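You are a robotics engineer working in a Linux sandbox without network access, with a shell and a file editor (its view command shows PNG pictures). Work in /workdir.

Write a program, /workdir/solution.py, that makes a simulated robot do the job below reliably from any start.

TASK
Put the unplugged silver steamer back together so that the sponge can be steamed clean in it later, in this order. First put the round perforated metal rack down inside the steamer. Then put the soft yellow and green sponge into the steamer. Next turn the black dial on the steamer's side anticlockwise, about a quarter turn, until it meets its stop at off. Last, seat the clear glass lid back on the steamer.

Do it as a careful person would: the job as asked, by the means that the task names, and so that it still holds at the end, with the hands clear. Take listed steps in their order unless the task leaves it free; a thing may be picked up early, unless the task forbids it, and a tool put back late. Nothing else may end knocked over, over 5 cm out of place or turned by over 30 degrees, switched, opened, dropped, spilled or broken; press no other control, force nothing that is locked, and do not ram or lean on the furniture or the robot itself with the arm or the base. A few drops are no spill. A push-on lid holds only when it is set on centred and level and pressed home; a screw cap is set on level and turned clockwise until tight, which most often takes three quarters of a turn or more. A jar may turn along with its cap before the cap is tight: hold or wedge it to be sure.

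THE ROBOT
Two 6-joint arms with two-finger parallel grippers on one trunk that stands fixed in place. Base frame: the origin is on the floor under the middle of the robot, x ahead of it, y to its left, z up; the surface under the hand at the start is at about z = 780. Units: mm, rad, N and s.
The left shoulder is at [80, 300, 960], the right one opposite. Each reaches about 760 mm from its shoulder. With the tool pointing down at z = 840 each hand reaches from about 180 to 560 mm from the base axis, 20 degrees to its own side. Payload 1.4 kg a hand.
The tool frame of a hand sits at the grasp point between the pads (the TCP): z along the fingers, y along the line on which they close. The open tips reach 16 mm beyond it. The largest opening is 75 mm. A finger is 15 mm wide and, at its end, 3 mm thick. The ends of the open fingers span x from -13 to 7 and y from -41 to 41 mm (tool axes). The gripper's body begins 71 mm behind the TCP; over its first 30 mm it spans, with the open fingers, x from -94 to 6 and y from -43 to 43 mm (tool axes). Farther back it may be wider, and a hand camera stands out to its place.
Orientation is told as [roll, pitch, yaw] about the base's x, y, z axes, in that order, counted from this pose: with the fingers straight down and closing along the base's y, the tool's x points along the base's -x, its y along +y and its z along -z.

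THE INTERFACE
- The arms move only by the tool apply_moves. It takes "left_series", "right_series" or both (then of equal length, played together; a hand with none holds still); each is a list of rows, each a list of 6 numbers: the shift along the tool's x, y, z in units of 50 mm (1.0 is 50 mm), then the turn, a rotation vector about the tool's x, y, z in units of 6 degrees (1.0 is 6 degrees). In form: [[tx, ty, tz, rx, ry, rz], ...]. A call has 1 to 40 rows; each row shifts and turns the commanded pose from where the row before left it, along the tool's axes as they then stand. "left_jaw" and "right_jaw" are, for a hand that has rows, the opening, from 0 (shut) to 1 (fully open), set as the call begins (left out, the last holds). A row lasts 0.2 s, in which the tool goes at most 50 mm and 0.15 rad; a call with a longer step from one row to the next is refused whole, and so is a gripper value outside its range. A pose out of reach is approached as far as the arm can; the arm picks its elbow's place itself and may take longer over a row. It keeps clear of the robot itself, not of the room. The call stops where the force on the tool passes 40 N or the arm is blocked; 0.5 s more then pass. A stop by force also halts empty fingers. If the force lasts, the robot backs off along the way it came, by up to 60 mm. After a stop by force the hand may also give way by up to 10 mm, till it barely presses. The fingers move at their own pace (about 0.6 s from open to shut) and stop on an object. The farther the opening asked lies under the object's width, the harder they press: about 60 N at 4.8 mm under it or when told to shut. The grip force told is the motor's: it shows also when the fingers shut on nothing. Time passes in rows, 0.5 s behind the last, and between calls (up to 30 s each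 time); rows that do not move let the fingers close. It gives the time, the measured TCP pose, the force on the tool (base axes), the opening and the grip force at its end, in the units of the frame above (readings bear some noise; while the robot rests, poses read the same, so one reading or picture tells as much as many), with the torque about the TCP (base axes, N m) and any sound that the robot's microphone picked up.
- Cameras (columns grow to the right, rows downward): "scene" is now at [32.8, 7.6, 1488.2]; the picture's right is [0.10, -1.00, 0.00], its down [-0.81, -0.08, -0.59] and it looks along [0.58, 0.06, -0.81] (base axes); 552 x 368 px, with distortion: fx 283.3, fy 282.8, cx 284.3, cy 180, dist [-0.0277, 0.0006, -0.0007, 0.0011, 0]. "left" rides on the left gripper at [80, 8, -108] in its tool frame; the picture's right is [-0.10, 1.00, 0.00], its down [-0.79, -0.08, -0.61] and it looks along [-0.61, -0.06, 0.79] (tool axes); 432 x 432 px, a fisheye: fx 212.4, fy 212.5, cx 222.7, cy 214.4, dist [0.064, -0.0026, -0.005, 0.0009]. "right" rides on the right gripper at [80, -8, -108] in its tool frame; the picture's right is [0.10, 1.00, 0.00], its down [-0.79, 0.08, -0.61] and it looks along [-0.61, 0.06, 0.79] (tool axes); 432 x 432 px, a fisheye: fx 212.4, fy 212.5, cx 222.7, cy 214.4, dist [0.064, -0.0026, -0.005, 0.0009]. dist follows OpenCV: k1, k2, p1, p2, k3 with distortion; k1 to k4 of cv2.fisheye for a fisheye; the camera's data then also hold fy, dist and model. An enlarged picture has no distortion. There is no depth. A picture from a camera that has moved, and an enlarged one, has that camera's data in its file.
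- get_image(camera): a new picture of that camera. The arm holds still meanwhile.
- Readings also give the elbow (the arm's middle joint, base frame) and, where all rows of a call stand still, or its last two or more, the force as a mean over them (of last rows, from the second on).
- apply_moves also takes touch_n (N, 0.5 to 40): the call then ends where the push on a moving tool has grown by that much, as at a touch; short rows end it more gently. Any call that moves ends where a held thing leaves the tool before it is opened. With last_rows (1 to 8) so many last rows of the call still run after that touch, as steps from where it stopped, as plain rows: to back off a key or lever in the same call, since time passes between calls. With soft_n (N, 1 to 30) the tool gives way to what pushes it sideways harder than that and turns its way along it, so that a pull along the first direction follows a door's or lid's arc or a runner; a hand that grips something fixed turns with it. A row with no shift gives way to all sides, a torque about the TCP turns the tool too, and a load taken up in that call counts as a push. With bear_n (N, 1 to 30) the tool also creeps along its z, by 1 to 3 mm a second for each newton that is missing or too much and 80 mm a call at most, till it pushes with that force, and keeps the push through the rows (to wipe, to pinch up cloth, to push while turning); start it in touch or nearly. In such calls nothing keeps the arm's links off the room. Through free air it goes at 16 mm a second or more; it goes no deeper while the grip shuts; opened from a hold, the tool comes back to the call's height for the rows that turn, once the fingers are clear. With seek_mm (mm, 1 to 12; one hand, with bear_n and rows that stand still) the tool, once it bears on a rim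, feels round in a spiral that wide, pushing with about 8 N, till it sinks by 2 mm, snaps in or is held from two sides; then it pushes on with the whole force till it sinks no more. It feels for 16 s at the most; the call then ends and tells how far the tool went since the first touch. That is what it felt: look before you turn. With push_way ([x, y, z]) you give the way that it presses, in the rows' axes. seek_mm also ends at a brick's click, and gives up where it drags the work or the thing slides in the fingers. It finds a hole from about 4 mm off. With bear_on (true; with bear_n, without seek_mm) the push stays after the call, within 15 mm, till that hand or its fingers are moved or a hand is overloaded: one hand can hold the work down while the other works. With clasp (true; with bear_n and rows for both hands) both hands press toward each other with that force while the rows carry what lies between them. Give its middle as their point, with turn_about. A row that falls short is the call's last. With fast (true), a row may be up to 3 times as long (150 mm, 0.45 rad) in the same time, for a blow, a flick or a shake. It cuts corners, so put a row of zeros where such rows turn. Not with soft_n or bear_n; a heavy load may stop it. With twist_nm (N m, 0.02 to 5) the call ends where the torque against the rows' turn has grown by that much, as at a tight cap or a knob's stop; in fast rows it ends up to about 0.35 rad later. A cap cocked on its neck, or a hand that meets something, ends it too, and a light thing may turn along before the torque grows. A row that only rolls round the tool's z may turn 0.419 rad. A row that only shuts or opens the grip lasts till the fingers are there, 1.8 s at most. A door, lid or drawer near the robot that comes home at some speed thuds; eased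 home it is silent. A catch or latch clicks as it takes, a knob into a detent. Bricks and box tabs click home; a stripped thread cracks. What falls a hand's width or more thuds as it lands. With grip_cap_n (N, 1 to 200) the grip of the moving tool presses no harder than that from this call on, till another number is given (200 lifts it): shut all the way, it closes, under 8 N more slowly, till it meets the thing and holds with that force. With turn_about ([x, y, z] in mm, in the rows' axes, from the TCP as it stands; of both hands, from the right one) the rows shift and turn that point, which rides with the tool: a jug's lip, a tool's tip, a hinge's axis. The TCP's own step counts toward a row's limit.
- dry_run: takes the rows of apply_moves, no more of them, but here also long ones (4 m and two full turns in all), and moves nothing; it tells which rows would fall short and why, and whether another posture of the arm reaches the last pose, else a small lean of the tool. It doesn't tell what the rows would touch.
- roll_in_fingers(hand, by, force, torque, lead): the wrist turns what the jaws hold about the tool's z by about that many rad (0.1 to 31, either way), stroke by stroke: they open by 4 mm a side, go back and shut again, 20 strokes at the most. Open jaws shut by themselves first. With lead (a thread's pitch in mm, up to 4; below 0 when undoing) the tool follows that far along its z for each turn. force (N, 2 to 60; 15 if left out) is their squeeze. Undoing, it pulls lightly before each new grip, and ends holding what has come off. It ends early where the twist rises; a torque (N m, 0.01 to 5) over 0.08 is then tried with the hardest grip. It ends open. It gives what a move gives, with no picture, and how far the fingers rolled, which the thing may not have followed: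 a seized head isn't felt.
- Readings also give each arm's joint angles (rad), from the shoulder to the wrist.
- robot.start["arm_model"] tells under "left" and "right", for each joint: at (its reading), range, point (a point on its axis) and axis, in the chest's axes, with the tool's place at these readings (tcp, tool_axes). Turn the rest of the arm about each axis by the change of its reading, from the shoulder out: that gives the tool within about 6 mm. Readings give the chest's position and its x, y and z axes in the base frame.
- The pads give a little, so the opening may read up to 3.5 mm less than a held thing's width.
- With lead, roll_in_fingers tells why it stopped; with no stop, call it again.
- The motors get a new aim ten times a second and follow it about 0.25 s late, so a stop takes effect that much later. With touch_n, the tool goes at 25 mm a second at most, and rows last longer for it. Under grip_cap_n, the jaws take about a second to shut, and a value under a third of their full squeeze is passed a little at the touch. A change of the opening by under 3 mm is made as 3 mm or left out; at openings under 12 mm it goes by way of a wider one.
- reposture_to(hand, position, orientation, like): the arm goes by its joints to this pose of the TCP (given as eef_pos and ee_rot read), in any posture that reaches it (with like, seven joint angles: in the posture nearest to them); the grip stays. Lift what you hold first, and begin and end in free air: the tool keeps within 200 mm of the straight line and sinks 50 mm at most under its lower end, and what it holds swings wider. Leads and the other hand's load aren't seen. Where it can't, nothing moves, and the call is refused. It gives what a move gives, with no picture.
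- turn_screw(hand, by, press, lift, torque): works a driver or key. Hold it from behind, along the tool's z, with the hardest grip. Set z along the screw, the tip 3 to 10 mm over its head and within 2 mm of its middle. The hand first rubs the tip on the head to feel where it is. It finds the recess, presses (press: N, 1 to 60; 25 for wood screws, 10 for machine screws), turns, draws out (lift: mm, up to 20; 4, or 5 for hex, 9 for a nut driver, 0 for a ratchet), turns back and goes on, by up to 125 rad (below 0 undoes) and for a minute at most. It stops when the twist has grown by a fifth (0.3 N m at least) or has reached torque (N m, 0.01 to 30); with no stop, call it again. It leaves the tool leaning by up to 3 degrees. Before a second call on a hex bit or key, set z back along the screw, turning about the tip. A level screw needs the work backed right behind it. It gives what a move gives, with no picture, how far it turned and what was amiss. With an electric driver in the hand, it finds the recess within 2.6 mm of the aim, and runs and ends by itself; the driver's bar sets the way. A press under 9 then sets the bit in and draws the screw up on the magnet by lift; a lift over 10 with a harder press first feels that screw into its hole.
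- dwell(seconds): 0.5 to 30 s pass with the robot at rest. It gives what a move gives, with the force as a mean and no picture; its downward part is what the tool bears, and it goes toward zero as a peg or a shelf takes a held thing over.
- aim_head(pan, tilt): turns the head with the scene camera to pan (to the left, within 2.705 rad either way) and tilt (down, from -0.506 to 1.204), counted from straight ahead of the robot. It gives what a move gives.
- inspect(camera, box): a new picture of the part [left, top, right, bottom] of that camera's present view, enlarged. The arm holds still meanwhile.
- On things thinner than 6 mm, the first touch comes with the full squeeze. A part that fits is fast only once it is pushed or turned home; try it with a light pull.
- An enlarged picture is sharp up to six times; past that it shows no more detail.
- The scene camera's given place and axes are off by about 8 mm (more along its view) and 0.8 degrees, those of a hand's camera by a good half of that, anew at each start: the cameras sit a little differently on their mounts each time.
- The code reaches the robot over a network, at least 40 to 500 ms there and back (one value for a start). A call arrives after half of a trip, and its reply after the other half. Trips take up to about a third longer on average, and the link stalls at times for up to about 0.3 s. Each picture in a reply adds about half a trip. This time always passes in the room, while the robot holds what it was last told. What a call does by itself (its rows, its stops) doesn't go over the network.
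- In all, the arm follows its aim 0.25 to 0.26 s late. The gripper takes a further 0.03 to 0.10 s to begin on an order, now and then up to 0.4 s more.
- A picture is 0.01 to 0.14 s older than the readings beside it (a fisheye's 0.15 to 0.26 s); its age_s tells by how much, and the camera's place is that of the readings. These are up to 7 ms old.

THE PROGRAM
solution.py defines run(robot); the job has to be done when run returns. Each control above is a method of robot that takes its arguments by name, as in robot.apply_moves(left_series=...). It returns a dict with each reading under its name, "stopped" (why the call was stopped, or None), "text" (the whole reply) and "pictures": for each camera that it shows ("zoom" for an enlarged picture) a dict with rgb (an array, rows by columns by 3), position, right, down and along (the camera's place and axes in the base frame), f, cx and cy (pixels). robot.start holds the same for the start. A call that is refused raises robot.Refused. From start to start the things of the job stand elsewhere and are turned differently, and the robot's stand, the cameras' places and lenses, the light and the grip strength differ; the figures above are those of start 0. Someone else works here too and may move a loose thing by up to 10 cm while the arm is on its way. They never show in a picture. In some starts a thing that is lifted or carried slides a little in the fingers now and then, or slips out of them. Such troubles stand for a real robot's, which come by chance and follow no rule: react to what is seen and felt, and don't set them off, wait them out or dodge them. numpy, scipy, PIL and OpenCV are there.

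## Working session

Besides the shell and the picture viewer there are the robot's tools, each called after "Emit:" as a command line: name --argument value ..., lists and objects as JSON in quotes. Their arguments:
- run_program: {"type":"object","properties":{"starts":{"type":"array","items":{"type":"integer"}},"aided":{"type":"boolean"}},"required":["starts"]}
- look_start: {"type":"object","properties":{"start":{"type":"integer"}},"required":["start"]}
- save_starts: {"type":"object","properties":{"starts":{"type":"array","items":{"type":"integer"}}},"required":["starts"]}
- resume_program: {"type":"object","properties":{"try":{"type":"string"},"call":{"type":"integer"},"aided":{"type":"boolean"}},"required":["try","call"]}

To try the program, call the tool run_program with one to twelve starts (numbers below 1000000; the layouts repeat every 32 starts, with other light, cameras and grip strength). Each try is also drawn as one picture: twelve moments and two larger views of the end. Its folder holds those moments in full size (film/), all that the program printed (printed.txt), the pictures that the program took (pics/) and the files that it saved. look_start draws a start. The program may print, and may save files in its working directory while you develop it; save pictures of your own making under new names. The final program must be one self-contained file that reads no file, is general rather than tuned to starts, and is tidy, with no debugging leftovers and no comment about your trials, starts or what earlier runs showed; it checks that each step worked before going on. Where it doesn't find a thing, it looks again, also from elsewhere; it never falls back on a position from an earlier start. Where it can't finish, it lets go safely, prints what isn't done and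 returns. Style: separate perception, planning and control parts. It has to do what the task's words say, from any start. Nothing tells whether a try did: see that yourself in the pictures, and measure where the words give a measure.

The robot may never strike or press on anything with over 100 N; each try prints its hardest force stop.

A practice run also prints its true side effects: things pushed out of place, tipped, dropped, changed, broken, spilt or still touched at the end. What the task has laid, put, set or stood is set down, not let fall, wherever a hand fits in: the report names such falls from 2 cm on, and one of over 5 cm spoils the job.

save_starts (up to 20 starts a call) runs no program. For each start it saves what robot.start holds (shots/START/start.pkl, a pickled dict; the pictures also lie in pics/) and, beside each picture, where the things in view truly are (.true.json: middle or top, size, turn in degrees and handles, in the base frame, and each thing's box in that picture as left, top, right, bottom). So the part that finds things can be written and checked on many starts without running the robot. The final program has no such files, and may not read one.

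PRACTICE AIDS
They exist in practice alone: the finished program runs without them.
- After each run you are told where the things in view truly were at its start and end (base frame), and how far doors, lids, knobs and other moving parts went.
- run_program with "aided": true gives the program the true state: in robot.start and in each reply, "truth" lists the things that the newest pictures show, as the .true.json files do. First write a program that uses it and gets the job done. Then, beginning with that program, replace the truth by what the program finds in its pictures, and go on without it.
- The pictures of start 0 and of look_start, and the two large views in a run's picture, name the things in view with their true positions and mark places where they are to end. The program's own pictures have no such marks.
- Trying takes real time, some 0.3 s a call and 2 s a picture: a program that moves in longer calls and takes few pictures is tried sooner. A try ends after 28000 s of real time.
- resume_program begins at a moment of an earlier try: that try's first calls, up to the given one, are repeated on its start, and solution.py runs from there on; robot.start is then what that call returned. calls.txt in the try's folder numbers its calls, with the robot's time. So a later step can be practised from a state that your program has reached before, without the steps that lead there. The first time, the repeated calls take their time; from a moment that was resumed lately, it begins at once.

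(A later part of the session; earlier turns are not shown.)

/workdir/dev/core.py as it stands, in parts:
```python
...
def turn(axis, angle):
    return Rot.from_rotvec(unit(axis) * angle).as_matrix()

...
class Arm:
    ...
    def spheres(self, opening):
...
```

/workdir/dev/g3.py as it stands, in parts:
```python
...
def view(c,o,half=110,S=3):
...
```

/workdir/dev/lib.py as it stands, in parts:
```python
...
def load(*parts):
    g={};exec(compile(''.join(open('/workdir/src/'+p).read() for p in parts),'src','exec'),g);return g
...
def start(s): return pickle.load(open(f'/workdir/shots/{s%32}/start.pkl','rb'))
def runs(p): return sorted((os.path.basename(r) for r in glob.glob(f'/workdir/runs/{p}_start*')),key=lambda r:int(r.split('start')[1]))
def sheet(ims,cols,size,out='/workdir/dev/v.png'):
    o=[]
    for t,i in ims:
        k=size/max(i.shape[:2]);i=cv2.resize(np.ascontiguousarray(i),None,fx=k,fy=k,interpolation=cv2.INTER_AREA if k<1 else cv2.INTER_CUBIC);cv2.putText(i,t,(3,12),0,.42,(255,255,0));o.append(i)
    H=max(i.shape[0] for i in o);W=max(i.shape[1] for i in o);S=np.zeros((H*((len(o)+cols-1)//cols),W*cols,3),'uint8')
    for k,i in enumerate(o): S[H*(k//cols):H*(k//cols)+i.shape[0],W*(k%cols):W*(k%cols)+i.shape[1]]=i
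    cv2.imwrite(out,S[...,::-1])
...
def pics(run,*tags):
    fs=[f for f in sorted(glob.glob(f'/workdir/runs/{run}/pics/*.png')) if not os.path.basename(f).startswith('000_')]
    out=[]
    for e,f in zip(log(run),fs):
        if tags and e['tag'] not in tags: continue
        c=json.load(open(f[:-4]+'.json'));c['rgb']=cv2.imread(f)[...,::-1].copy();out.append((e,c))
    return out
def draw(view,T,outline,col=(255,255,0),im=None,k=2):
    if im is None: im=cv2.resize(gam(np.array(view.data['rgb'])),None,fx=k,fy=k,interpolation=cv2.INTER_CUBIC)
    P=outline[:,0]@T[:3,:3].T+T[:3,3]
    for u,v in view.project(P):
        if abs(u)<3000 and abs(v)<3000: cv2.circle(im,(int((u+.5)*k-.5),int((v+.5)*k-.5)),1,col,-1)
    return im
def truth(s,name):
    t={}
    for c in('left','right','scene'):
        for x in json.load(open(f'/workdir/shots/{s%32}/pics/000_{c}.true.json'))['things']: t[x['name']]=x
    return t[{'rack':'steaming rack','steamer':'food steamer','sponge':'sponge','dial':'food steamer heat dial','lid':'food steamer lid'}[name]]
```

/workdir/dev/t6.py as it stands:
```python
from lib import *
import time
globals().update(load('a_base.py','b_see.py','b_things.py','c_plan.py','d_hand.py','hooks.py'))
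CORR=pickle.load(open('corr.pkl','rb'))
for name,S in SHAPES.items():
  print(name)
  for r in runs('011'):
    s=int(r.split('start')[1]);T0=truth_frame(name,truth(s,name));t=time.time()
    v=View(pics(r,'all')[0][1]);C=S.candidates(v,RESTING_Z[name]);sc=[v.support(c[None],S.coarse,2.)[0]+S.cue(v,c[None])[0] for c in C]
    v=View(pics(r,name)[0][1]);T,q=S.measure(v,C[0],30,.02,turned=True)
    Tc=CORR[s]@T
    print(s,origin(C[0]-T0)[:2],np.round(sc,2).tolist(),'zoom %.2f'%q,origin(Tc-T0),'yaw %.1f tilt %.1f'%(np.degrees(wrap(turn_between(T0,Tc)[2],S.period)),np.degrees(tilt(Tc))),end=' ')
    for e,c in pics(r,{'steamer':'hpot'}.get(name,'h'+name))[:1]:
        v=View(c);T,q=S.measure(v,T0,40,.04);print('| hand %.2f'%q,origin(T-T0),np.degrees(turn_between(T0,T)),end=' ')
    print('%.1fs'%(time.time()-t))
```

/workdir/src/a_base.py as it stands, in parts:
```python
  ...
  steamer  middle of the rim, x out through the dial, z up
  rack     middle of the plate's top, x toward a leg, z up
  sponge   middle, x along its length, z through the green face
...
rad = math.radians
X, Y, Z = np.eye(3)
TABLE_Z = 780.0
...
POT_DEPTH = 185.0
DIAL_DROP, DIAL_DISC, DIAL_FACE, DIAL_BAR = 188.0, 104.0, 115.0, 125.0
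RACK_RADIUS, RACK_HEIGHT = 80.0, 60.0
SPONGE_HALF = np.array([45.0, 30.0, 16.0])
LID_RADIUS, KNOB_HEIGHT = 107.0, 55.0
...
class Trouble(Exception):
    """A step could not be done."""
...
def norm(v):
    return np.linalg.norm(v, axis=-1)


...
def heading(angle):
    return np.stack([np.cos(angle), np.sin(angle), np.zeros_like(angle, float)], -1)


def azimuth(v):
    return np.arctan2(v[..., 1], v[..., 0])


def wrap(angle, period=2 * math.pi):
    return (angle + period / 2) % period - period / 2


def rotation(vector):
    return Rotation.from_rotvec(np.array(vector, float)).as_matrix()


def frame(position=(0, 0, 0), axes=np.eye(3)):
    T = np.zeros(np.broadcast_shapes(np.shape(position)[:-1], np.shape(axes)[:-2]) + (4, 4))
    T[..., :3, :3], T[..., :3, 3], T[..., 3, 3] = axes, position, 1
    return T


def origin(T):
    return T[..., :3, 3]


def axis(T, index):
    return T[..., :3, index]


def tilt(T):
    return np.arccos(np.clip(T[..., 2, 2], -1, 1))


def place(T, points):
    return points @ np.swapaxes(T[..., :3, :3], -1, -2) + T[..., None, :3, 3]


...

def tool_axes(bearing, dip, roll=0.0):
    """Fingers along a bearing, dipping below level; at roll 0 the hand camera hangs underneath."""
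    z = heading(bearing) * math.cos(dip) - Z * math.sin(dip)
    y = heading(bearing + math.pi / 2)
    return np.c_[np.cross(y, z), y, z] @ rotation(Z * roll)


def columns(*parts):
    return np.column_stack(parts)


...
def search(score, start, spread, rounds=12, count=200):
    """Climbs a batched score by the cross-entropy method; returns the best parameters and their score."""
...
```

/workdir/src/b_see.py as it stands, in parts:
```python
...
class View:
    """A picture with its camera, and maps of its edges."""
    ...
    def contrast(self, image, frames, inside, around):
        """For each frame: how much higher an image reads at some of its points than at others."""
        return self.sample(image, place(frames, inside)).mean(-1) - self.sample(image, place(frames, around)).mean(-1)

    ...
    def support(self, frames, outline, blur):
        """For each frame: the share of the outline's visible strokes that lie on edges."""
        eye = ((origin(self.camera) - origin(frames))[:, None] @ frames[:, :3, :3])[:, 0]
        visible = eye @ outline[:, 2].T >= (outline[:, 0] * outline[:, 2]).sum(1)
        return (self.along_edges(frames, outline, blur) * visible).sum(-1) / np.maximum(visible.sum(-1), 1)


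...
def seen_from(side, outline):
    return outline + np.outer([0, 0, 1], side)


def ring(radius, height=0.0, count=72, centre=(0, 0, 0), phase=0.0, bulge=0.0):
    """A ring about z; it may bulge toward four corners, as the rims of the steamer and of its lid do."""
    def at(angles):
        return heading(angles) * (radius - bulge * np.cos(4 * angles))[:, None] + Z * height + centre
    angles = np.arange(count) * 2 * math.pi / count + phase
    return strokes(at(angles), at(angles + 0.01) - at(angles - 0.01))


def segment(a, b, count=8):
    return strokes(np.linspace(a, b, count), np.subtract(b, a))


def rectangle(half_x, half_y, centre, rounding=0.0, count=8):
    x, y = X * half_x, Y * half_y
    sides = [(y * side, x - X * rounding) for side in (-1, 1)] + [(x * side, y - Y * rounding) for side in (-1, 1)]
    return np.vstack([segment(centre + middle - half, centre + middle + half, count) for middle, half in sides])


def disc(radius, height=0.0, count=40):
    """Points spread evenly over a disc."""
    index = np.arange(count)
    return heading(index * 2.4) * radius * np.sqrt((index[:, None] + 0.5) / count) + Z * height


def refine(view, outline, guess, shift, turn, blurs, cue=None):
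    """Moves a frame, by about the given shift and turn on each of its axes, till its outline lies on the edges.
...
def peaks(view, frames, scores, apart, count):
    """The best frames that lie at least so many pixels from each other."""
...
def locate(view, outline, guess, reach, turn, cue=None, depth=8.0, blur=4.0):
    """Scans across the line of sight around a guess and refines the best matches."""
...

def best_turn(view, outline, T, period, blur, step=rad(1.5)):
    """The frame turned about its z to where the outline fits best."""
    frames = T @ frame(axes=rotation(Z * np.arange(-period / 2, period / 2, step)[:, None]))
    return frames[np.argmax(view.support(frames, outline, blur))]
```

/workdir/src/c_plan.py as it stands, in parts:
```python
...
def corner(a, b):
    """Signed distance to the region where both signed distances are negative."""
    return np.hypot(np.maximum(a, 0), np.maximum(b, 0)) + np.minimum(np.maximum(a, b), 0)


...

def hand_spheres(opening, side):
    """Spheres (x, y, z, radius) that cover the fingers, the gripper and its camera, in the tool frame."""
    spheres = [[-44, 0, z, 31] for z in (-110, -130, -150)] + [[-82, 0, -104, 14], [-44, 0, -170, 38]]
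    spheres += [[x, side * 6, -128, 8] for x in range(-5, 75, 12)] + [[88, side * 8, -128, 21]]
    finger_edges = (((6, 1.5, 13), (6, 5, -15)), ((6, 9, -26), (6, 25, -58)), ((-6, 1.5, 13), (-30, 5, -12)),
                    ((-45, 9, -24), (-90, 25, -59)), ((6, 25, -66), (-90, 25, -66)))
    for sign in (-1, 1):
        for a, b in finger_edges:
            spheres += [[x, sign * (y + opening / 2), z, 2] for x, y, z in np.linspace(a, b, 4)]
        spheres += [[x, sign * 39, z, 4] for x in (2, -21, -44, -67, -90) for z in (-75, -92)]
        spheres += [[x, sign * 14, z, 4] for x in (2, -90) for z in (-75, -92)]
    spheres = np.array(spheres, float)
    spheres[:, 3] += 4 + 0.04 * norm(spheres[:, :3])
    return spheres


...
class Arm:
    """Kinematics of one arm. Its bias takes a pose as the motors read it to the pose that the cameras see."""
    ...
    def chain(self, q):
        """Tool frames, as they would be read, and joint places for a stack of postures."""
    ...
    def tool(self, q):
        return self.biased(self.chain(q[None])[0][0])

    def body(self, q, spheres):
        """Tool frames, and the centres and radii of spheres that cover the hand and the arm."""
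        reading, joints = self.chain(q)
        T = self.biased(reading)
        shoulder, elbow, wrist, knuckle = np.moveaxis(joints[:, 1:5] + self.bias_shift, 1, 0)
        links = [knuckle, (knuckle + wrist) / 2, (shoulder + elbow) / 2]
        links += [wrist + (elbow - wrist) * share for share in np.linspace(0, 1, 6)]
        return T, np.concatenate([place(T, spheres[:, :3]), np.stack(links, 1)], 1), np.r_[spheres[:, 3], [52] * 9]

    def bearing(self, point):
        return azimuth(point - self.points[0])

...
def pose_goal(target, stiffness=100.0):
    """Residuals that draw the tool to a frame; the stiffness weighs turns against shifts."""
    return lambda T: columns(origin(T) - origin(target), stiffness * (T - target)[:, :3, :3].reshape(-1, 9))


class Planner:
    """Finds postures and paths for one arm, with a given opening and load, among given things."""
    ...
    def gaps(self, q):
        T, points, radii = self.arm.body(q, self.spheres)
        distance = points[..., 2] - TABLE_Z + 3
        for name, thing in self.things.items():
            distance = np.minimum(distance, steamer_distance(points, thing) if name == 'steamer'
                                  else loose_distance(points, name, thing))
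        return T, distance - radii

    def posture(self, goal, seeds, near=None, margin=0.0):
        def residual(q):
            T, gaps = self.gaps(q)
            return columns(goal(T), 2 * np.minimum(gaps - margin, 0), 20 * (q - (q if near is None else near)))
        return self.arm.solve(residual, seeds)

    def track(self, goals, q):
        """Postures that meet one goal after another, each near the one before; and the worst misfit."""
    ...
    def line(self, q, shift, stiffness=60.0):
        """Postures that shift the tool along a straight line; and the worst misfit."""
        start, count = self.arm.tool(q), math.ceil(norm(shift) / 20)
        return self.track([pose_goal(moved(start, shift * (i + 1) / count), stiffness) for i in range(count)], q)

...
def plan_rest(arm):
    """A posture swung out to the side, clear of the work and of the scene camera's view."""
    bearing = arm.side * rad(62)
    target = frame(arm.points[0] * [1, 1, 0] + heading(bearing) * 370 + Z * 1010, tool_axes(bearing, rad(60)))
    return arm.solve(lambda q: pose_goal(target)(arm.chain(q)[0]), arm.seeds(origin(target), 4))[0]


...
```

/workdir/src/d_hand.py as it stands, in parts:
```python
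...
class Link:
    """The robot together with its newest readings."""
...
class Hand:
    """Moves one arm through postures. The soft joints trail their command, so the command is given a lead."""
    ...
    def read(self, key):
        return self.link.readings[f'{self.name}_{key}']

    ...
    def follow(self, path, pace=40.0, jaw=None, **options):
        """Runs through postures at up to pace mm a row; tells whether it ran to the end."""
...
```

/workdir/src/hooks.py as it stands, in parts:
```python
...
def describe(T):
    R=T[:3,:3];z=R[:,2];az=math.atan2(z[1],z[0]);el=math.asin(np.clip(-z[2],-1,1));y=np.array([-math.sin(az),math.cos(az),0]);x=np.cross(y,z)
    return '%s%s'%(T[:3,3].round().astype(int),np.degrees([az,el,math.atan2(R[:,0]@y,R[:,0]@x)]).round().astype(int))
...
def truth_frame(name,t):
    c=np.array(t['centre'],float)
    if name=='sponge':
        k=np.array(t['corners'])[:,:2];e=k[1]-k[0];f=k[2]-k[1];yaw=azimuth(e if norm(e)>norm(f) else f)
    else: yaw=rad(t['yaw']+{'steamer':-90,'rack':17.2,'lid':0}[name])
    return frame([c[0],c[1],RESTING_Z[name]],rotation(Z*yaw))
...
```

```bash
cd /workdir/dev; cat > t8.py <<'E'
from lib import *
globals().update(load('a_base.py','b_see.py','b_things.py','c_plan.py','d_hand.py','hooks.py'))
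CORR=pickle.load(open('corr.pkl','rb'))
print(truth(0,'sponge'))
def sp(p):
    o=[]
    for n,t,a,b in((X,Y,p[0],p[1]),(-X,Y,p[0],p[1]),(Y,X,p[1],p[0]),(-Y,X,p[1],p[0])):
        for f,z,e in((-n,p[2],p[5]),(n,p[3],0),(n,p[4],p[6])): o.append(seen_from(f,segment(n*(a+e)+Z*z-t*(b-8),n*(a+e)+Z*z+t*(b-8),10)))
    return np.vstack(o)
p=np.r_[45,30,16,8,-15.,1,0];V=[]
for r in runs('011'):
    s=int(r.split('start')[1]);T0=truth_frame('sponge',truth(s,'sponge'))
    V+=[[View(pics(r,'sponge')[0][1],CORR[s]),T0,T0,1],[View(pics(r,'hsponge')[0][1]),T0,T0,0]]
for blur in(4,3,2,1.3,1.3):
    for v in V: v[2:]=[*refine(v[0],sp(p),v[1],[2,2,0],[0,0,.02],(8,4,2,1.3))[:1],1] if v[3] else [locate(v[0],sp(p),v[1],30,.03,sponge_colour)[0],0]
    p,q=search(lambda P:np.array([np.mean([v[0].support(v[2][None],m,blur)[0] for v in V]) for m in map(sp,P)]),p,np.ones(7)*blur/4,rounds=10,count=64)
    print('%.2f'%q,p,np.mean([origin(v[2]-v[1]) for v in V[::2]],0))
print([round(float(v[0].support(v[2][None],sp(p),1.3)[0]),2) for v in V])
sheet([('',draw(v[0],v[2],sp(p),k=1) if v[3] else draw(v[0],v[2],sp(p),k=3)[200:750,400:900]) for v in V[:6]],3,500)
E
python t8.py
```

```text
{'name': 'sponge', 'centre': [418.0, -193.0, 796.0], 'corners': [[376.0, -160.0, 783.0], [403.0, -245.0, 809.0], [460.0, -226.0, 783.0], [433.0, -141.0, 783.0]], 'top_z': 812.0, 'box': [347, 208, 388, 238]}
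0.76 [ 45.7  31.   17.9   9.6 -17.    0.6  -1.7] [-0.7  2.3  0. ]
0.77 [ 46.   31.1  16.9   9.6 -16.7   1.3  -1.6] [-1.2  1.9  0. ]
0.74 [ 46.4  31.5  15.9  10.2 -15.    1.5  -1. ] [-1.2  1.8  0. ]
0.69 [ 46.4  31.5  15.7  10.4 -14.7   1.6  -0.8] [-1.2  1.7  0. ]
0.70 [ 46.5  31.5  15.7  10.5 -14.3   1.5  -0.7] [-1.2  1.7  0. ]
[0.83, 0.59, 0.7, 0.55, 0.73, 0.64, 0.9, 0.69, 0.67, 0.66, 0.71, 0.7, 0.73, 0.58, 0.71, 0.67, 0.83, 0.72, 0.63, 0.65, 0.85, 0.63, 0.7, 0.6]
```

```bash
cd /workdir/src; cat > b_things.py <<'E'


def sponge_outline():
    """The far edges of the green top, and on the near sides the seam under the green and the lower edge."""
    parts = []
    for out, along, reach, half in ((X, Y, 46.5, 24), (-X, Y, 46.5, 24), (Y, X, 31.5, 39), (-Y, X, 31.5, 39)):
        for side, middle in ((-out, out * 1.5 + Z * 15.7), (out, Z * 10.4), (out, -out * 0.7 - Z * 14.5)):
            middle = middle + out * reach
            parts.append(seen_from(side, segment(middle - along * half, middle + along * half, 10)))
    return np.vstack(parts)


def steamer_fittings():
    handles = [seen_from(Y * side + Z * 0.6, rectangle(half, 11, np.array([0, reach * side, height]), 3, 6))
               for side in (-1, 1) for half, reach, height in ((34.5, 119.5, -30), (36.5, 123, -43))]
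    plate = ring(DIAL_PLATE_RADIUS, DIAL_PLATE, 30) @ DIAL[:3, :3].T + np.outer([1, 1, 0], origin(DIAL))
    return np.vstack(handles + [seen_from(X - 0.3 * Z, plate)])


RACK_EDGE = ring(RACK_RADIUS, count=90)
RACK_HOLES = np.vstack([ring(4, count=4, centre=heading(i * 2 * math.pi / count - rad(17.2)) * radius, phase=i)
                        for count, radius in ((6, 18), (12, 34), (18, 50), (24, 66)) for i in range(count)])
STEAMER_RIM = np.vstack([ring(107.7, -0.6, bulge=1.5), ring(93.1, -1.7, bulge=1.5)])
LID_OUTLINE = np.vstack([ring(106.6, 13, bulge=1.5), ring(94.2, 16.7, bulge=1.5), ring(22, 56, 36)])


def dark_inside(view, frames):
    return -view.contrast(view.pale, frames, disc(80), ring(101, count=24)[:, 0])


def pale_plate(view, frames):
    return view.contrast(view.pale, frames, disc(76), ring(92, count=24)[:, 0])


def dark_knob(view, frames):
    return -view.contrast(view.pale, frames, disc(17, 56, 12), ring(36, 56, 16)[:, 0])


def sponge_colour(view, frames):
    return 0.5 * view.contrast(view.spongy, frames, disc(1, count=24) * [44, 28, 0] + Z * 15, ring(68, 5, 16)[:, 0])


class Shape:
    """How a thing looks: a coarse outline to find it by, a fine one to measure it by, and a cue of its shades.

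    The fine outline repeats with the period; the coarse one is tried at so many turns within it.
    """

    def __init__(self, coarse, fine, cue, period, turns=1):
        self.coarse, self.fine, self.cue, self.period, self.turns = coarse, fine, cue, period, turns

    def candidates(self, view, height, count=3):
        """The likeliest places of the thing anywhere on the table."""
        x, y = np.meshgrid(np.arange(150.0, 800, 6), np.arange(-600.0, 600, 6))
        frames = frame(np.c_[x.ravel(), y.ravel(), np.full(x.size, height)])
        likely = frames[np.argsort(-self.cue(view, frames))[:1500], None]
        likely = (likely @ turns_about_z(self.period, self.turns)).reshape(-1, 4, 4)
        return peaks(view, likely, view.support(likely, self.coarse, 1.6) + self.cue(view, likely), 15, count)

    def measure(self, view, guess, reach, lean, depth=8.0, turned=False):
        """The thing's frame near a guess and its support; with turned, the guess says nothing of its turn."""
        T = locate(view, self.coarse, guess, reach, [lean, lean, 0.06], self.cue, depth)[0]
        if turned:
            frames = T @ turns_about_z(self.period, round(self.period / rad(1.5)))
            T = frames[np.argmax(view.support(frames, self.fine, 2.0))]
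        return refine(view, self.fine, T, [2, 2, depth / 2], [lean / 2, lean / 2, 0.03], (3.0, 2.0, 1.3))


SHAPES = {'steamer': Shape(STEAMER_RIM, np.vstack([STEAMER_RIM, steamer_fittings()]), dark_inside, 2 * math.pi),
          'rack': Shape(RACK_EDGE, np.vstack([RACK_EDGE, RACK_HOLES]), pale_plate, math.pi / 3),
          'sponge': Shape(sponge_outline(), sponge_outline(), sponge_colour, math.pi, 12),
          'lid': Shape(LID_OUTLINE, LID_OUTLINE, dark_knob, math.pi / 2, 3)}
E
python - <<'E'
s=open('b_see.py').read()
s=s[:s.index('def best_turn')].rstrip()+'\n'
open('b_see.py','w').write(s)
s=open('a_base.py').read()
s=s.replace("DIAL_DROP, DIAL_DISC, DIAL_FACE, DIAL_BAR = 188.0, 104.0, 115.0, 125.0\n","""DIAL_DROP, DIAL_PLATE_RADIUS = 188.0, 35.5
DIAL_PLATE, DIAL_FACE, DIAL_BAR = 104.5, 115.0, 125.0
DIAL = np.array([[0, 0, 1, 0], [1, 0, 0, 0], [0, 1, 0, -DIAL_DROP], [0, 0, 0, 1]])
""")
s=s.replace("  rack     middle of","  dial     on the steamer's axis, z out through the dial, x to the right and y up as one faces it\n  rack     middle of")
s=s.replace('''def tool_axes''','''def turns_about_z(period, count):
    return frame(axes=rotation(Z * period * (np.arange(count)[:, None] - count // 2) / count))


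def tool_axes''')
open('a_base.py','w').write(s)
E
cd ../dev; sed -i 's/np.round(sc,2).tolist()/"%.2f %.2f"%tuple(sc[:2])/' t6.py; python t6.py | grep -v -A12 xxxx | awk '/^rack/{skip=1} /^sponge/{skip=0} !skip'
```

```text
steamer
0 [-13.   7.] 0.92 0.41 zoom 0.66 [ 2.4  0.3 -0.5] yaw -1.3 tilt 0.6 | hand 0.50 [ 4.1 -7.  -3.8] [-0.3  1.1  2.1] 2.0s
1 [-13. -14.] 1.16 0.40 zoom 0.53 [-0.9 -0.1 -0.6] yaw -1.4 tilt 0.7 | hand 0.47 [ 2.5 -6.8  5.6] [-1.3  5.1 -3.3] 1.9s
2 [0. 9.] 1.13 0.45 zoom 0.58 [0.6 0.3 0.8] yaw 0.7 tilt 0.4 | hand 0.67 [ 4.8 19.2  9. ] [ 0.6 -1.9  1.9] 2.0s
3 [-5.  0.] 1.06 0.46 zoom 0.57 [0.4 0.4 1. ] yaw 0.0 tilt 0.4 | hand 0.54 [-1.5  1.5 -3.9] [-0.8 -0.3 -1.1] 2.0s
5 [-9. -3.] 0.96 0.39 zoom 0.66 [0.3 0.  1.2] yaw 179.3 tilt 0.3 | hand 0.51 [-2.6 11.5 15. ] [ 1.1 -1.  -0. ] 2.2s
7 [6. 1.] 1.29 0.42 zoom 0.48 [ 2.7  1.  -1.6] yaw 178.4 tilt 0.6 | hand 0.48 [ 7.5 -0.1  7.7] [-4.8  1.5  2.1] 2.1s
8 [ 6. -3.] 1.13 0.40 zoom 0.54 [2.5 1.6 1.5] yaw 179.6 tilt 0.4 | hand 0.46 [  0.8 -10.3 -17. ] [-5.4  2.1 -0.7] 1.8s
13 [11. -1.] 1.02 0.43 zoom 0.61 [2.3 1.2 0.7] yaw -0.7 tilt 0.5 | hand 0.51 [ 2.5 13.8 -0.1] [-1.4  1.4  4.3] 1.8s
17 [-1.  1.] 1.09 0.45 zoom 0.59 [-0.8  0.2  0.8] yaw 0.8 tilt 0.4 | hand 0.55 [-2.6 15.7 20. ] [-0.  -3.   3.6] 1.9s
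25 [ 19. -12.] 0.76 0.38 zoom 0.60 [-0.4  0.3  1.2] yaw -179.7 tilt 0.5 | hand 0.51 [-0.4  7.9  4.4] [-2.9 -1.5  0.7] 1.8s
28 [-8.  3.] 1.18 0.46 zoom 0.51 [0.9 0.3 1.4] yaw -0.4 tilt 0.3 | hand 0.52 [ 0.8  9.1 13.6] [ 0.  -3.5 -2.6] 2.1s
29 [-5. 14.] 1.05 0.45 zoom 0.56 [1.9 0.7 1. ] yaw 0.3 tilt 0.4 | hand 0.53 [-0.1 13.3  7.1] [ 0.4 -2.3  1.7] 2.2s
sponge
0 [-10.  13.] 0.98 0.51 zoom 0.87 [ 0.6  1.  -3.4] yaw 0.2 tilt 0.6 | hand 0.60 [-2.  -0.4 -8.7] [-4.2  0.9 -0.2] 2.4s
1 [ -7. -14.] 0.98 0.64 zoom 0.77 [-1.7  2.2  2. ] yaw -0.2 tilt 0.8 | hand 0.63 [-3.8  5.6  5.7] [ 2.3 -3.4 -0.3] 2.5s
2 [0. 4.] 1.02 0.58 zoom 0.74 [-0.5  0.6 -1.1] yaw -1.2 tilt 1.6 | hand 0.66 [  7.2   8.5 -14.3] [ 6.8 -0.7  1.1] 2.4s
3 [-4. -6.] 1.07 0.69 zoom 0.92 [ 0.1  1.2 -2.1] yaw 0.1 tilt 0.3 | hand 0.70 [ 2.1 -4.1 -9.7] [-3.4 -2.5 -2.7] 2.4s
5 [-2. -3.] 0.97 0.53 zoom 0.69 [-0.3  0.9 -1.3] yaw -0.3 tilt 0.5 | hand 0.67 [ 0.9  6.3 -0.3] [ 0.7 -5.7  1. ] 2.3s
7 [8. 1.] 1.03 0.63 zoom 0.74 [-1.   2.  -1.1] yaw -0.3 tilt 0.7 | hand 0.70 [-9.1  5.   4.6] [-2.1  2.6  4.7] 2.0s
8 [2. 2.] 0.99 0.77 zoom 0.75 [-2.3  3.8  1.8] yaw -0.4 tilt 0.5 | hand 0.58 [-4.4  5.8 -6.8] [-4.3  2.4 -1.2] 1.8s
13 [ 9. -9.] 0.90 0.81 zoom 0.71 [-0.4  2.  -0.5] yaw -0.3 tilt 0.3 | hand 0.69 [-0.1 -1.5 -9.9] [-2.  -4.1  3.3] 2.0s
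17 [-5.  5.] 0.84 0.54 zoom 0.86 [-2.2 -0.3  1.1] yaw -0.4 tilt 1.0 | hand 0.76 [ 7.2  0.8 -3.6] [ 3.6 -6.5  3.5] 1.9s
25 [  2. -19.] 1.03 0.64 zoom 0.73 [-0.4 -0.9 -2.5] yaw -0.3 tilt 1.4 | hand 0.67 [ -9.9  -9.1 -11.3] [-6.5 -0.6  1.4] 2.2s
28 [-16.   4.] 1.09 0.80 zoom 0.93 [-0.6  1.4 -2.4] yaw -0.9 tilt 1.2 | hand 0.64 [-2.  -0.5 -5. ] [-4.1 -0.5 -1.6] 2.9s
29 [-4. 13.] 1.01 0.48 zoom 0.70 [-1.9  2.3  0.4] yaw -0.0 tilt 0.3 | hand 0.65 [  6.5  -2.2 -10.4] [ 5.2 -6.5  1.7] 2.2s
lid
0 [-8. -2.] 0.82 0.34 zoom 0.71 [ 1.6  0.2 -1.8] yaw -1.9 tilt 0.6 | hand 0.42 [ -5.5   0.2 -19.9] [-0.6  3.6  0.8] 1.9s
1 [-19. -16.] 0.72 0.43 zoom 0.64 [-3.5 -0.3 -1.4] yaw -2.4 tilt 0.5 | hand 0.43 [ -0.3  -4.8 -17.5] [-3.8  3.   4.4] 1.9s
2 [-11.   2.] 0.89 0.41 zoom 0.67 [-1.2 -0.5 -0.8] yaw 3.6 tilt 0.4 | hand 0.40 [-1.8 -0.2  7.1] [ 1.4 -2.7  4.8] 2.0s
3 [-11.  -2.] 0.84 0.45 zoom 0.67 [ 0.5 -0.4 -1.1] yaw -1.9 tilt 0.4 | hand 0.37 [ -1.1  -5.1 -18. ] [-2.1  3.2  1.7] 1.8s
5 [ -8. -11.] 0.81 0.38 zoom 0.65 [-1.4 -1.  -0.3] yaw -0.6 tilt 0.4 | hand 0.45 [-3.6  1.5 -2.5] [ 1.4 -0.6  0.7] 2.1s
7 [ 3. -2.] 0.82 0.46 zoom 0.73 [ 1.1  0.5 -0.3] yaw 0.9 tilt 0.4 | hand 0.36 [ 3.4  3.8 -2.3] [-0.   0.2  1.4] 2.2s
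8 [6. 8.] 0.84 0.39 zoom 0.73 [ 4.4  1.2 -1.3] yaw -0.4 tilt 0.3 | hand 0.38 [-2.2 -7.4 11.3] [-0.8 -2.9  3.7] 1.9s
13 [4. 1.] 0.80 0.43 zoom 0.45 [  1.3   1.8 -10. ] yaw -12.6 tilt 4.0 | hand 0.35 [ 2.2  7.  -1.7] [ 0.7 -0.2  4.6] 1.9s
17 [-8. -2.] 0.91 0.34 zoom 0.71 [-3.2 -1.3 -2. ] yaw -3.4 tilt 0.4 | hand 0.50 [-14.6  -4.8 -18.5] [ 2.3  3.2 -1.8] 2.2s
25 [-8.  2.] 0.74 0.43 zoom 0.63 [-2.  -0.9  0.1] yaw 0.6 tilt 0.2 | hand 0.34 [ -4.7  -6.  -10.4] [-0.7  1.2 -2.7] 2.2s
28 [-18.  14.] 0.88 0.47 zoom 0.64 [ 1.8  0.  -1.2] yaw -3.0 tilt 0.7 | hand 0.45 [ 0.7  0.7 -0.5] [ 0.8 -1.1 -1.3] 2.0s
29 [-10.   6.] 0.87 0.35 zoom 0.63 [ 1.8  0.7 -0.8] yaw -2.0 tilt 0.3 | hand 0.34 [3.9 4.6 9.6] [-0.5 -4.9  3.7] 1.9s
```

```bash
cd /workdir/src; cat > x2.py <<'E'
import pickle
def run(robot):
    link=Link(robot);out=[];rng=np.random.default_rng(1)
    for n in('right','left'):
        h=Hand(link,n);P=Planner(h.arm,{},75);up,_=P.line(h.goal,Z*200);h.follow(up);s=h.arm.side
        for p,A in(((400,s*420,1090),tool_axes(s*.3,rad(55))),((640,s*480,1100),tool_axes(s*.3,rad(20),rad(60)))):
            q0,m=P.posture(pose_goal(frame(p,A)),h.goal)
            seq=[q0]+[q0+np.radians(a) for a in(5,0,-5,0)]
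            q=q0
            for k in range(4): q=q+np.radians(1)*np.array([1,-1,1,-1,1,-1]);seq.append(q)
            for k in range(5): q=q-np.radians(1)*np.array([1,-1,1,-1,1,-1]);seq.append(q)
            seq.append(q)
            for q in seq:
                ok=h.follow([q],pace=30);out.append((n,ok,h.command,np.array(h.read('joint angles'))[Arm.JOINTS],h.read('force')))
        h.follow([plan_rest(h.arm)])
    pickle.dump(out,open('fr.pkl','wb'))
E
cat a_base.py c_plan.py d_hand.py x2.py > ../solution.py; cd ..; python dev/fake.py 0
```

```text
(no output)
```

Emit:
run_program --starts '[0,1,3,8]' --aided true

```text
start 0: the program ran to its end; ended at 95 s after 64 calls; force stops 0; side effects: none; picture: runs/012_start0/film.png
truly, at the start (base frame, mm): steaming rack middle [671.0, -267.0, 810.0], turned -23.0 degrees; food steamer middle [607.0, 17.0, 900.0], turned -8.0 degrees; sponge middle [418.0, -193.0, 796.0]; food steamer heat dial middle [591.0, -97.0, 832.0], turned to 120.0 degrees (shut 210.0, open 0.0); food steamer lid middle [428.0, 296.0, 811.0], turned 19.0 degrees
truly, at the end (base frame, mm): steaming rack middle [671.0, -267.0, 810.0], turned -23.0 degrees; food steamer middle [607.0, 17.0, 900.0], turned -8.0 degrees; sponge middle [418.0, -193.0, 796.0]; food steamer heat dial middle [591.0, -97.0, 832.0], turned to 120.0 degrees (shut 210.0, open 0.0); food steamer lid middle [428.0, 296.0, 811.0], turned 19.0 degrees
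truly, parts that move: food steamer heat dial turns from 210 (shut) to 0 (open) degrees: 120 at the start, 120 to 120 on the way, 120 at the end

start 1: the program ran to its end; ended at 107 s after 64 calls; force stops 0; side effects: none; picture: runs/012_start1/film.png
truly, at the start (base frame, mm): steaming rack middle [475.0, -319.0, 810.0], turned 173.0 degrees; food steamer middle [415.0, -40.0, 900.0], turned -8.0 degrees; sponge middle [307.0, -412.0, 796.0]; food steamer heat dial middle [399.0, -154.0, 832.0], turned to 120.0 degrees (shut 210.0, open 0.0); food steamer lid middle [475.0, 238.0, 811.0], turned 2.0 degrees; food steamer cord middle [617.0, -12.0, 788.0]; food steamer plug middle [723.0, -130.0, 801.0], turned 91.0 degrees; net mat middle [697.0, -592.0, 782.0], its own corners [[848.0, -730.0, 783.0], [851.0, -457.0, 781.0], [562.0, -439.0, 781.0], [543.0, -727.0, 782.0]], 100% lying open
truly, at the end (base frame, mm): steaming rack middle [475.0, -319.0, 810.0], turned 173.0 degrees; food steamer middle [415.0, -40.0, 900.0], turned -8.0 degrees; sponge middle [307.0, -412.0, 796.0]; food steamer heat dial middle [399.0, -154.0, 832.0], turned to 120.0 degrees (shut 210.0, open 0.0); food steamer lid middle [475.0, 238.0, 811.0], turned 2.0 degrees
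truly, parts that move: food steamer heat dial turns from 210 (shut) to 0 (open) degrees: 120 at the start, 120 to 120 on the way, 120 at the end

start 3: the program ran to its end; ended at 85 s after 64 calls; force stops 0; side effects: none; picture: runs/012_start3/film.png
truly, at the start (base frame, mm): steaming rack middle [512.0, -278.0, 810.0], turned -6.0 degrees; food steamer middle [503.0, 0.0, 900.0], turned -90.0 degrees; sponge middle [310.0, -330.0, 796.0]; food steamer heat dial middle [388.0, 0.0, 832.0], turned to 120.0 degrees (shut 210.0, open 0.0); food steamer lid middle [479.0, 284.0, 811.0], turned -105.0 degrees; net mat middle [647.0, -542.0, 782.0], its own corners [[798.0, -680.0, 783.0], [801.0, -407.0, 781.0], [512.0, -389.0, 781.0], [493.0, -677.0, 782.0]], 100% lying open; raw flower cracker middle [778.0, 220.0, 786.0]; raw flower cracker middle [759.0, 128.0, 786.0]; food steamer cord middle [715.0, 27.0, 793.0]; net mat middle [713.0, -600.0, 784.0], its own corners [[866.0, -735.0, 783.0], [848.0, -448.0, 782.0], [574.0, -452.0, 782.0], [566.0, -738.0, 785.0]], 100% lying open
truly, at the end (base frame, mm): steaming rack middle [512.0, -278.0, 810.0], turned -6.0 degrees; food steamer middle [503.0, 0.0, 900.0], turned -90.0 degrees; sponge middle [310.0, -330.0, 796.0]; food steamer heat dial middle [388.0, 0.0, 832.0], turned to 120.0 degrees (shut 210.0, open 0.0); food steamer lid middle [479.0, 284.0, 811.0], turned -105.0 degrees
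truly, parts that move: food steamer heat dial turns from 210 (shut) to 0 (open) degrees: 120 at the start, 120 to 120 on the way, 120 at the end

start 8: the program ran to its end; ended at 78 s after 64 calls; force stops 0; side effects: none; picture: runs/012_start8/film.png
truly, at the start (base frame, mm): steaming rack middle [575.0, -337.0, 810.0], turned 82.0 degrees; food steamer middle [468.0, -57.0, 900.0], turned -91.0 degrees; sponge middle [418.0, -398.0, 796.0]; food steamer heat dial middle [353.0, -56.0, 832.0], turned to 120.0 degrees (shut 210.0, open 0.0); food steamer lid middle [408.0, 250.0, 811.0], turned 0.0 degrees; net mat middle [697.0, -592.0, 782.0], its own corners [[848.0, -730.0, 783.0], [851.0, -457.0, 781.0], [562.0, -439.0, 781.0], [543.0, -727.0, 782.0]], 100% lying open
truly, at the end (base frame, mm): steaming rack middle [575.0, -337.0, 810.0], turned 82.0 degrees; food steamer middle [468.0, -57.0, 900.0], turned -91.0 degrees; sponge middle [418.0, -398.0, 796.0]; food steamer heat dial middle [353.0, -56.0, 832.0], turned to 120.0 degrees (shut 210.0, open 0.0); food steamer lid middle [408.0, 250.0, 811.0], turned 0.0 degrees
truly, parts that move: food steamer heat dial turns from 210 (shut) to 0 (open) degrees: 120 at the start, 120 to 120 on the way, 120 at the end
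```

```bash
cd /workdir/dev; cat > f1.py <<'E'
from lib import *
np.set_printoptions(precision=1,suppress=True)
for r in runs('012'):
    D=pickle.load(open(f'/workdir/runs/{r}/fr.pkl','rb'))
    for b in range(4):
        B=D[15*b:15*b+15];d=np.degrees([c-m for n,ok,c,m,f in B]);M=np.degrees([m for n,ok,c,m,f in B])
        up=(d[1]+d[4])/2;dn=(d[2]+d[3])/2
        print(r[4:],B[0][0][0],all(x[1] for x in B),'f',(up-dn)/2,'sag',(up+dn)/2,'rep',np.abs(d[1]-d[4]).max().round(1))
        if r=='012_start0' and b<2: print((M[5:]-M[4]).T)
E
python f1.py
```

```text
start0 r True f [0.2 0.4 0.5 0.4 0.3 0.5] sag [ 0.2  0.5 -0.6  0.   0.   0.1] rep 0.5
[[ 1.2  2.1  3.   4.   3.4  2.5  1.6  0.5 -0.5 -0.5]
 [-0.3 -0.7 -1.7 -2.5 -2.5 -1.3 -0.5  0.5  1.7  1.7]
 [ 1.5  1.6  2.5  3.1  3.1  2.2  1.5  0.2 -0.9 -0.9]
 [-0.6 -1.  -2.  -2.6 -2.5 -1.7 -1.   0.1  1.2  1.3]
 [ 1.2  2.1  3.   3.8  3.4  2.7  1.6  0.5 -0.3 -0.3]
 [-0.1 -1.4 -1.9 -3.1 -2.6 -1.6 -0.4  0.5  1.4  1.4]]
start0 r True f [0.2 0.5 0.7 0.3 0.4 0.2] sag [ 0.1  0.3 -1.3  0.9 -0.   0. ] rep 1.1
[[ 1.   2.1  3.1  4.2  3.5  2.6  1.4  0.5 -0.6 -0.6]
 [ 0.  -0.4 -1.6 -2.5 -2.4 -1.4 -0.5  0.4  1.4  1.4]
 [ 0.9  1.7  2.7  3.4  2.9  1.1  0.4 -0.5 -1.3 -1.3]
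 [-0.1 -0.8 -1.8 -2.5 -2.3 -0.7  0.   0.9  1.7  1.6]
 [ 1.1  2.1  2.9  4.2  3.3  2.8  1.7  0.6 -0.4 -0.4]
 [-0.5 -1.5 -2.5 -3.2 -3.  -2.1 -1.   0.   1.1  1.1]]
start0 l True f [0.  0.5 0.2 0.5 0.2 0.2] sag [ 0.1 -0.1 -0.1 -0.2 -0.   0. ] rep 0.6
start0 l True f [0.2 0.6 0.6 0.3 0.5 0.3] sag [ 0.  -0.1  0.1 -0.  -0.1  0. ] rep 0.5
start1 r True f [0.2 0.5 0.3 0.4 0.3 0.4] sag [ 0.  -0.1  0.  -0.   0.1 -0. ] rep 0.6
start1 r True f [0.2 0.8 0.2 0.4 0.2 0.4] sag [-0.   0.1 -0.6  0.4  0.1 -0. ] rep 0.6
start1 l True f [0.2 0.4 0.4 0.4 0.4 0.3] sag [-0.  -0.3  0.5 -0.3 -0.  -0.1] rep 0.4
start1 l True f [0.2 0.6 0.4 0.4 0.2 0.2] sag [-0.1 -0.2 -0.2 -0.2 -0.2 -0.1] rep 0.5
start3 r True f [0.2 0.5 0.3 0.3 0.3 0.2] sag [-0.1  0.  -0.   0.1 -0.2 -0.2] rep 0.2
start3 r True f [0.2 0.7 0.5 0.3 0.3 0.2] sag [-0.1  0.2 -0.6  0.4 -0.   0.1] rep 0.2
start3 l True f [0.3 0.6 0.3 0.4 0.5 0.4] sag [ 0.  -0.3  0.4 -0.2 -0.1  0. ] rep 0.8
start3 l True f [0.2 0.7 0.6 0.2 0.3 0.3] sag [ 0.1  0.1 -0.4  0.1  0.   0. ] rep 0.9
start8 r True f [0.2 0.3 0.7 0.2 0.3 0.2] sag [-0.1  0.1 -0.2  0.  -0.1  0.1] rep 0.4
start8 r True f [0.3 0.7 0.4 0.3 0.5 0.3] sag [-0.1 -0.  -0.3  0.2 -0.1 -0.1] rep 0.3
start8 l True f [0.3 0.5 0.4 0.3 0.3 0.4] sag [ 0.  -0.1  0.1 -0.1 -0.2 -0.1] rep 0.6
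start8 l True f [0.2 0.9 0.2 0.7 0.2 0.3] sag [ 0.  -0.1  0.3 -0.4 -0.   0. ] rep 0.6
```

```bash
cd /workdir/src; python - <<'E'
s=open('c_plan.py').read()
s=s.replace('''def hand_spheres''','''def robot_distance(points, shoulder, elbow):
    """Distance to the robot's trunk and to the upper arm, for a stack of postures."""
    trunk = corner(points[..., 0] - 135, points[..., 2] - 905)
    limb, offset = (elbow - shoulder)[:, None], points - shoulder[:, None]
    share = np.clip((offset * limb).sum(-1) / (limb * limb).sum(-1), 0, 1)[..., None]
    return np.minimum(trunk, norm(offset - share * limb) - 70)


def hand_spheres''')
s=s.replace('''        """Tool frames, and the centres and radii of spheres that cover the hand and the arm."""''','''        """Tool frames; centres and radii of spheres that cover the hand and the arm; their distance to the robot."""''')
s=s.replace('''        return T, np.concatenate([place(T, spheres[:, :3]), np.stack(links, 1)], 1), np.r_[spheres[:, 3], [52] * 9]
''','''        points = np.concatenate([place(T, spheres[:, :3]), np.stack(links, 1)], 1)
        distance = robot_distance(points, shoulder, elbow)
        distance[:, -7:] = np.inf
        return T, points, np.r_[spheres[:, 3], [45] * 2, [52] * 7], distance
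''')
s=s.replace('''        T, points, radii = self.arm.body(q, self.spheres)
        distance = points[..., 2] - TABLE_Z + 3
''','''        T, points, radii, distance = self.arm.body(q, self.spheres)
        distance = np.minimum(distance, points[..., 2] - TABLE_Z + 3)
''')
s=s.replace("links = [knuckle, (knuckle + wrist) / 2, (shoulder + elbow) / 2]","links = [knuckle, (knuckle + wrist) / 2, (shoulder + elbow) / 2]")
open('c_plan.py','w').write(s)
s=open('b_things.py').read()
s=s[:s.index('def steamer_fittings')].rstrip()+'\n\n\n'+s[s.index('RACK_EDGE ='):]
s=s.replace("LID_OUTLINE =","""STEAMER_HANDLES = np.vstack([seen_from(Y * side + Z * 0.6, rectangle(half, 11, np.array([0, reach * side, height]), 3, 6))
                             for side in (-1, 1) for half, reach, height in ((34.5, 119.5, -30), (36.5, 123, -43))])
LID_OUTLINE =""",1).replace("steamer_fittings()]), dark_inside, 2 * math.pi","STEAMER_HANDLES]), dark_inside, math.pi")
open('b_things.py','w').write(s)
E
cat > c_steps.py <<'E'


def held(hold, goal):
    """Turns a goal for a held thing's frames into one for the tool's."""
    return lambda T: goal(T @ hold)


def level_goal(point, stiffness=150.0):
    return lambda T: columns(origin(T) - point, stiffness * (axis(T, 2) - Z))


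def plan_grasp(planner, goals, seeds, back, up):
    """Of several goals with their costs, the one that is best to reach and to leave.

    Returns its index, the grasp's posture and the posture that stands off from it.
    """
    plans = []
    for index, (goal, cost) in enumerate(goals):
        if plans and cost > min(plan[0] for plan in plans):
            continue
        q, misfit = planner.posture(goal, seeds)
        way, worst = planner.line(q, -back * axis(planner.arm.tool(q), 2) + up * Z)
        plans.append((cost + misfit + worst, misfit, index, q, way[-1]))
    _, misfit, *plan = min(plans, key=lambda plan: plan[0])
    if misfit > 40:
        raise Trouble('it is out of reach')
    return plan


def rack_hold(slant, leg):
    """The rack in the fingers: its middle lies at a slant from the tool's z, a leg so far round from the pinch."""
    toward = np.array([math.sin(slant), 0, math.cos(slant)])
    x = np.array([math.sin(leg - slant), 0, -math.cos(leg - slant)])
    return frame(60 * toward, np.c_[x, np.cross(-Y, x), -Y])


def pinch_goal(rack, hold):
    """The fingers pinch the plate's edge, one above the other; they may dip where the hand needs room."""
    target = rack @ np.linalg.inv(hold)
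    return lambda T: columns(origin(T) - origin(target), 120 * (axis(T, 0) - axis(target, 0)),
                             30 * (axis(T, 2) - axis(target, 2) + 0.1 * Z))


def plan_rack_grasp(planner, rack, slant):
    """Returns the rack's frame by the leg to grasp it near, its hold, and the posture that stands off."""
    choices = []
    for leg, cost in ((25, 0), (34, 2), (-35, 4), (43, 6), (-44, 8), (55, 16)):
        for turned in rack @ turns_about_z(2 * math.pi, 3):
            hold = rack_hold(slant, rad(leg))
            aside = abs(wrap(azimuth(axis(turned @ np.linalg.inv(hold), 2)) - planner.arm.bearing(origin(rack))))
            choices += [(turned, hold, cost + 3 * aside)] * int(aside < rad(80))
    choices.sort(key=lambda choice: choice[2])
    seeds = planner.arm.seeds(origin(rack), 6)
    seeds[:, 5] = planner.arm.quarter_roll
    index, _, ready = plan_grasp(planner, [(pinch_goal(*c[:2]), c[2]) for c in choices], seeds, 50, 0)
    return *choices[index][:2], ready


def plan_rack_entry(planner, hold):
    """Postures that lower the rack, nearly on edge, from above the rim to the steamer's floor; and their misfit."""
    rim = origin(planner.things['steamer'])

    def standing(lift):
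        def goal(R):
            lean = tilt(R)
            lowest = origin(R)[:, 2] - RACK_RADIUS * np.sin(np.minimum(lean, math.pi / 2))
            return columns(0.7 * (lowest - rim[2] + POT_DEPTH - lift), 14 * (lean - rad(60)), 12 * (axis(R, 2)[:, 0] + 0.55),
                           57 * np.maximum(lean - rad(82), 0), 0.2 * (origin(R) - rim)[:, :2])
        return held(hold, goal)

    seeds = planner.arm.seeds(rim, 8)
    seeds[:, 5] = np.linspace(-0.6, 0.6, 8)
    q = planner.posture(standing(100), seeds)[0]
    q, misfit = planner.posture(standing(0), planner.posture(standing(50), q)[0])
    low = planner.arm.tool(q) @ hold

    def raised(lift):
        return held(hold, lambda R: columns((origin(R) - origin(low) - Z * lift) * [0.6, 0.6, 1], 60 * (axis(R, 2) - axis(low, 2))))

    return planner.track([raised(lift) for lift in range(20, 240, 20)], q)[0][::-1] + [q], misfit


def plan_rack_push(planner, start, end):
    """Postures that bring the shut fingertips from above the rim to a start and press on to an end; and their miss."""
    rim = origin(planner.things['steamer'])
    above = (start + rim) / 2 * [1, 1, 0] + Z * (rim[2] + 45)

    def tip_goal(point, weight):
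        return lambda T: (place(T, 15 * Z[None])[:, 0] - point) * [1, 1, weight]

    q = planner.posture(tip_goal(above, 1), planner.arm.seeds(rim, 14))[0]
    q = planner.posture(tip_goal(end, 0.3), planner.posture(tip_goal(start, 0.3), q)[0])[0]
    reached = place(planner.arm.tool(q), 15 * Z[None])[0]
    points = np.vstack([np.linspace(reached, start + Z * 15, 5)[1:], np.linspace(start + Z * 15, above, 5)[1:]])
    return planner.track([tip_goal(point, 0.6) for point in points], q)[0][::-1] + [q], norm(reached - end)


def sponge_hold(dip):
    """The sponge in the fingers, taken near one end with the tool dipping so much; the rest extends under the camera."""
    return np.linalg.inv(frame([24, 0, 3], tool_axes(0.0, dip)))


def plan_sponge_entry(planner, hold, floor):
    """Postures that lower the sponge from above the rim till it touches the floor's height; and their misfit."""
    rim = origin(planner.things['steamer'])
    corners = np.array([[x, y, z] for x in (-1, 1) for y in (-1, 1) for z in (-1, 1)]) * (SPONGE_HALF - 2)

    def lying(lift):
        def goal(S):
            lowest = place(S, corners)[..., 2].min(1)
            return columns(lowest - floor - lift, 0.15 * (origin(S) - rim)[:, :2], 8 * axis(S, 0)[:, 2], 30 * axis(S, 1)[:, 2],
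                           80 * np.maximum(tilt(S) - rad(62), 0))
        return held(hold, goal)

    seeds = planner.arm.seeds(rim, 6)
    seeds[:, 5] = np.linspace(-0.4, 0.4, 6)
    q = planner.posture(lying(100), seeds)[0]
    q, misfit = planner.posture(lying(0), planner.posture(lying(50), q)[0])
    low = planner.arm.tool(q) @ hold

    def raised(lift):
        return held(hold, lambda S: columns((origin(S) - origin(low) - Z * lift) * [0.5, 0.5, 1], 30 * (S - low)[:, :3, :3].reshape(-1, 9)))

    return planner.track([raised(lift) for lift in range(20, 180, 20)], q)[0][::-1] + [q], misfit


def dial_goal(dial, turn, off=0.0):
    """The pads lie on the dial's bar as it stands after a turn; the fingers may lean within the bar's plane."""
    bar = dial @ frame(axes=rotation(Z * turn))
    tip = np.array([[7.0, 0, 15], [-7, 0, 15], [-24, 0, -8]])

    def goal(T):
        local = np.linalg.inv(bar) @ T
        corners = place(local, tip)
        pad = corners[:, :2].mean(1) - 4 * axis(local, 2)
        across = axis(local, 1)
        return columns(0.5 * pad[:, 0], pad[:, 1], corners[..., 2].min(1) - DIAL_FACE - off,
                       120 * across[:, 0], 45 * across[:, 2], 12 * (axis(local, 2) + Z),
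                       60 * np.maximum(axis(local, 2)[:, 2] + 0.7, 0))
    return goal


def plan_dial(planner, dial, start, end):
    """Postures that come in to the dial and those that turn it from start to end; and their worst misfit."""
    plans = []
    for roll in (-1, 1):
        seeds = planner.arm.seeds(origin(dial) + axis(dial, 2) * DIAL_BAR, 8)
        seeds[:, 5] = roll * planner.arm.quarter_roll + start
        q = planner.posture(dial_goal(dial, start), seeds)[0]
        turning, misfit = planner.track([dial_goal(dial, turn) for turn in np.linspace(start, end, 11)], q)
        leaving, worst = planner.track([dial_goal(dial, start, off) for off in (10, 20, 30)], q)
        plans.append((leaving[::-1] + [q], turning, max(misfit, worst)))
    return min(plans, key=lambda plan: plan[2])


def knob_goal(lid, dip):
    """The fingers take the lid's knob from its sides, from any bearing, with the camera underneath."""
    knob = origin(lid) + axis(lid, 2) * KNOB_HEIGHT
    return lambda T: columns(origin(T) - knob, 150 * axis(T, 1)[:, 2], 90 * (axis(T, 2)[:, 2] + math.sin(dip)),
                             90 * (axis(T, 0)[:, 2] + math.cos(dip)))
E
cd ../dev; cat > k3.py <<'E'
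from lib import *
import time
globals().update(load('a_base.py','b_see.py','b_things.py','c_plan.py','c_steps.py','d_hand.py','hooks.py'))
a=Arm(start(0),'right');q=np.array(start(0)['right_joint angles'])[Arm.JOINTS];q[5]=1;q[3]-=.5;print(describe(a.tool(q)),np.degrees(a.limits), tool_axes(0,0,rad(90)).round())
print(a.chain(q[None])[1],a.tool(q))
a=Arm(start(0),'left');q=np.array(start(0)['left_joint angles'])[Arm.JOINTS];q[5]=1;q[3]-=.5;print(describe(a.tool(q)))
E
python k3.py
```

```text
[ 535 -265  902][-1 62 57] [[-143.4  -83.4   25.8  -83.4    6.6 -113.4]
 [ 168.4  113.4  170.4   83.4  173.4  113.4]] [[ 0.  0.  1.]
 [ 1.  0.  0.]
 [-0.  1.  0.]]
[[[  60.  -299.9  919.4]
  [  80.  -300.   960.3]
  [ 199.1 -300.3 1195.9]
  [ 441.1 -301.  1124.5]
  [ 511.  -301.3 1078.2]
  [ 493.1 -301.4 1028.4]]] [[  -0.5    0.7    0.5  534.8]
 [   0.8    0.5   -0.  -265.5]
 [  -0.3    0.4   -0.9  901.7]
 [   0.     0.     0.     1. ]]
[532 263 906][  1  62 -57]
```

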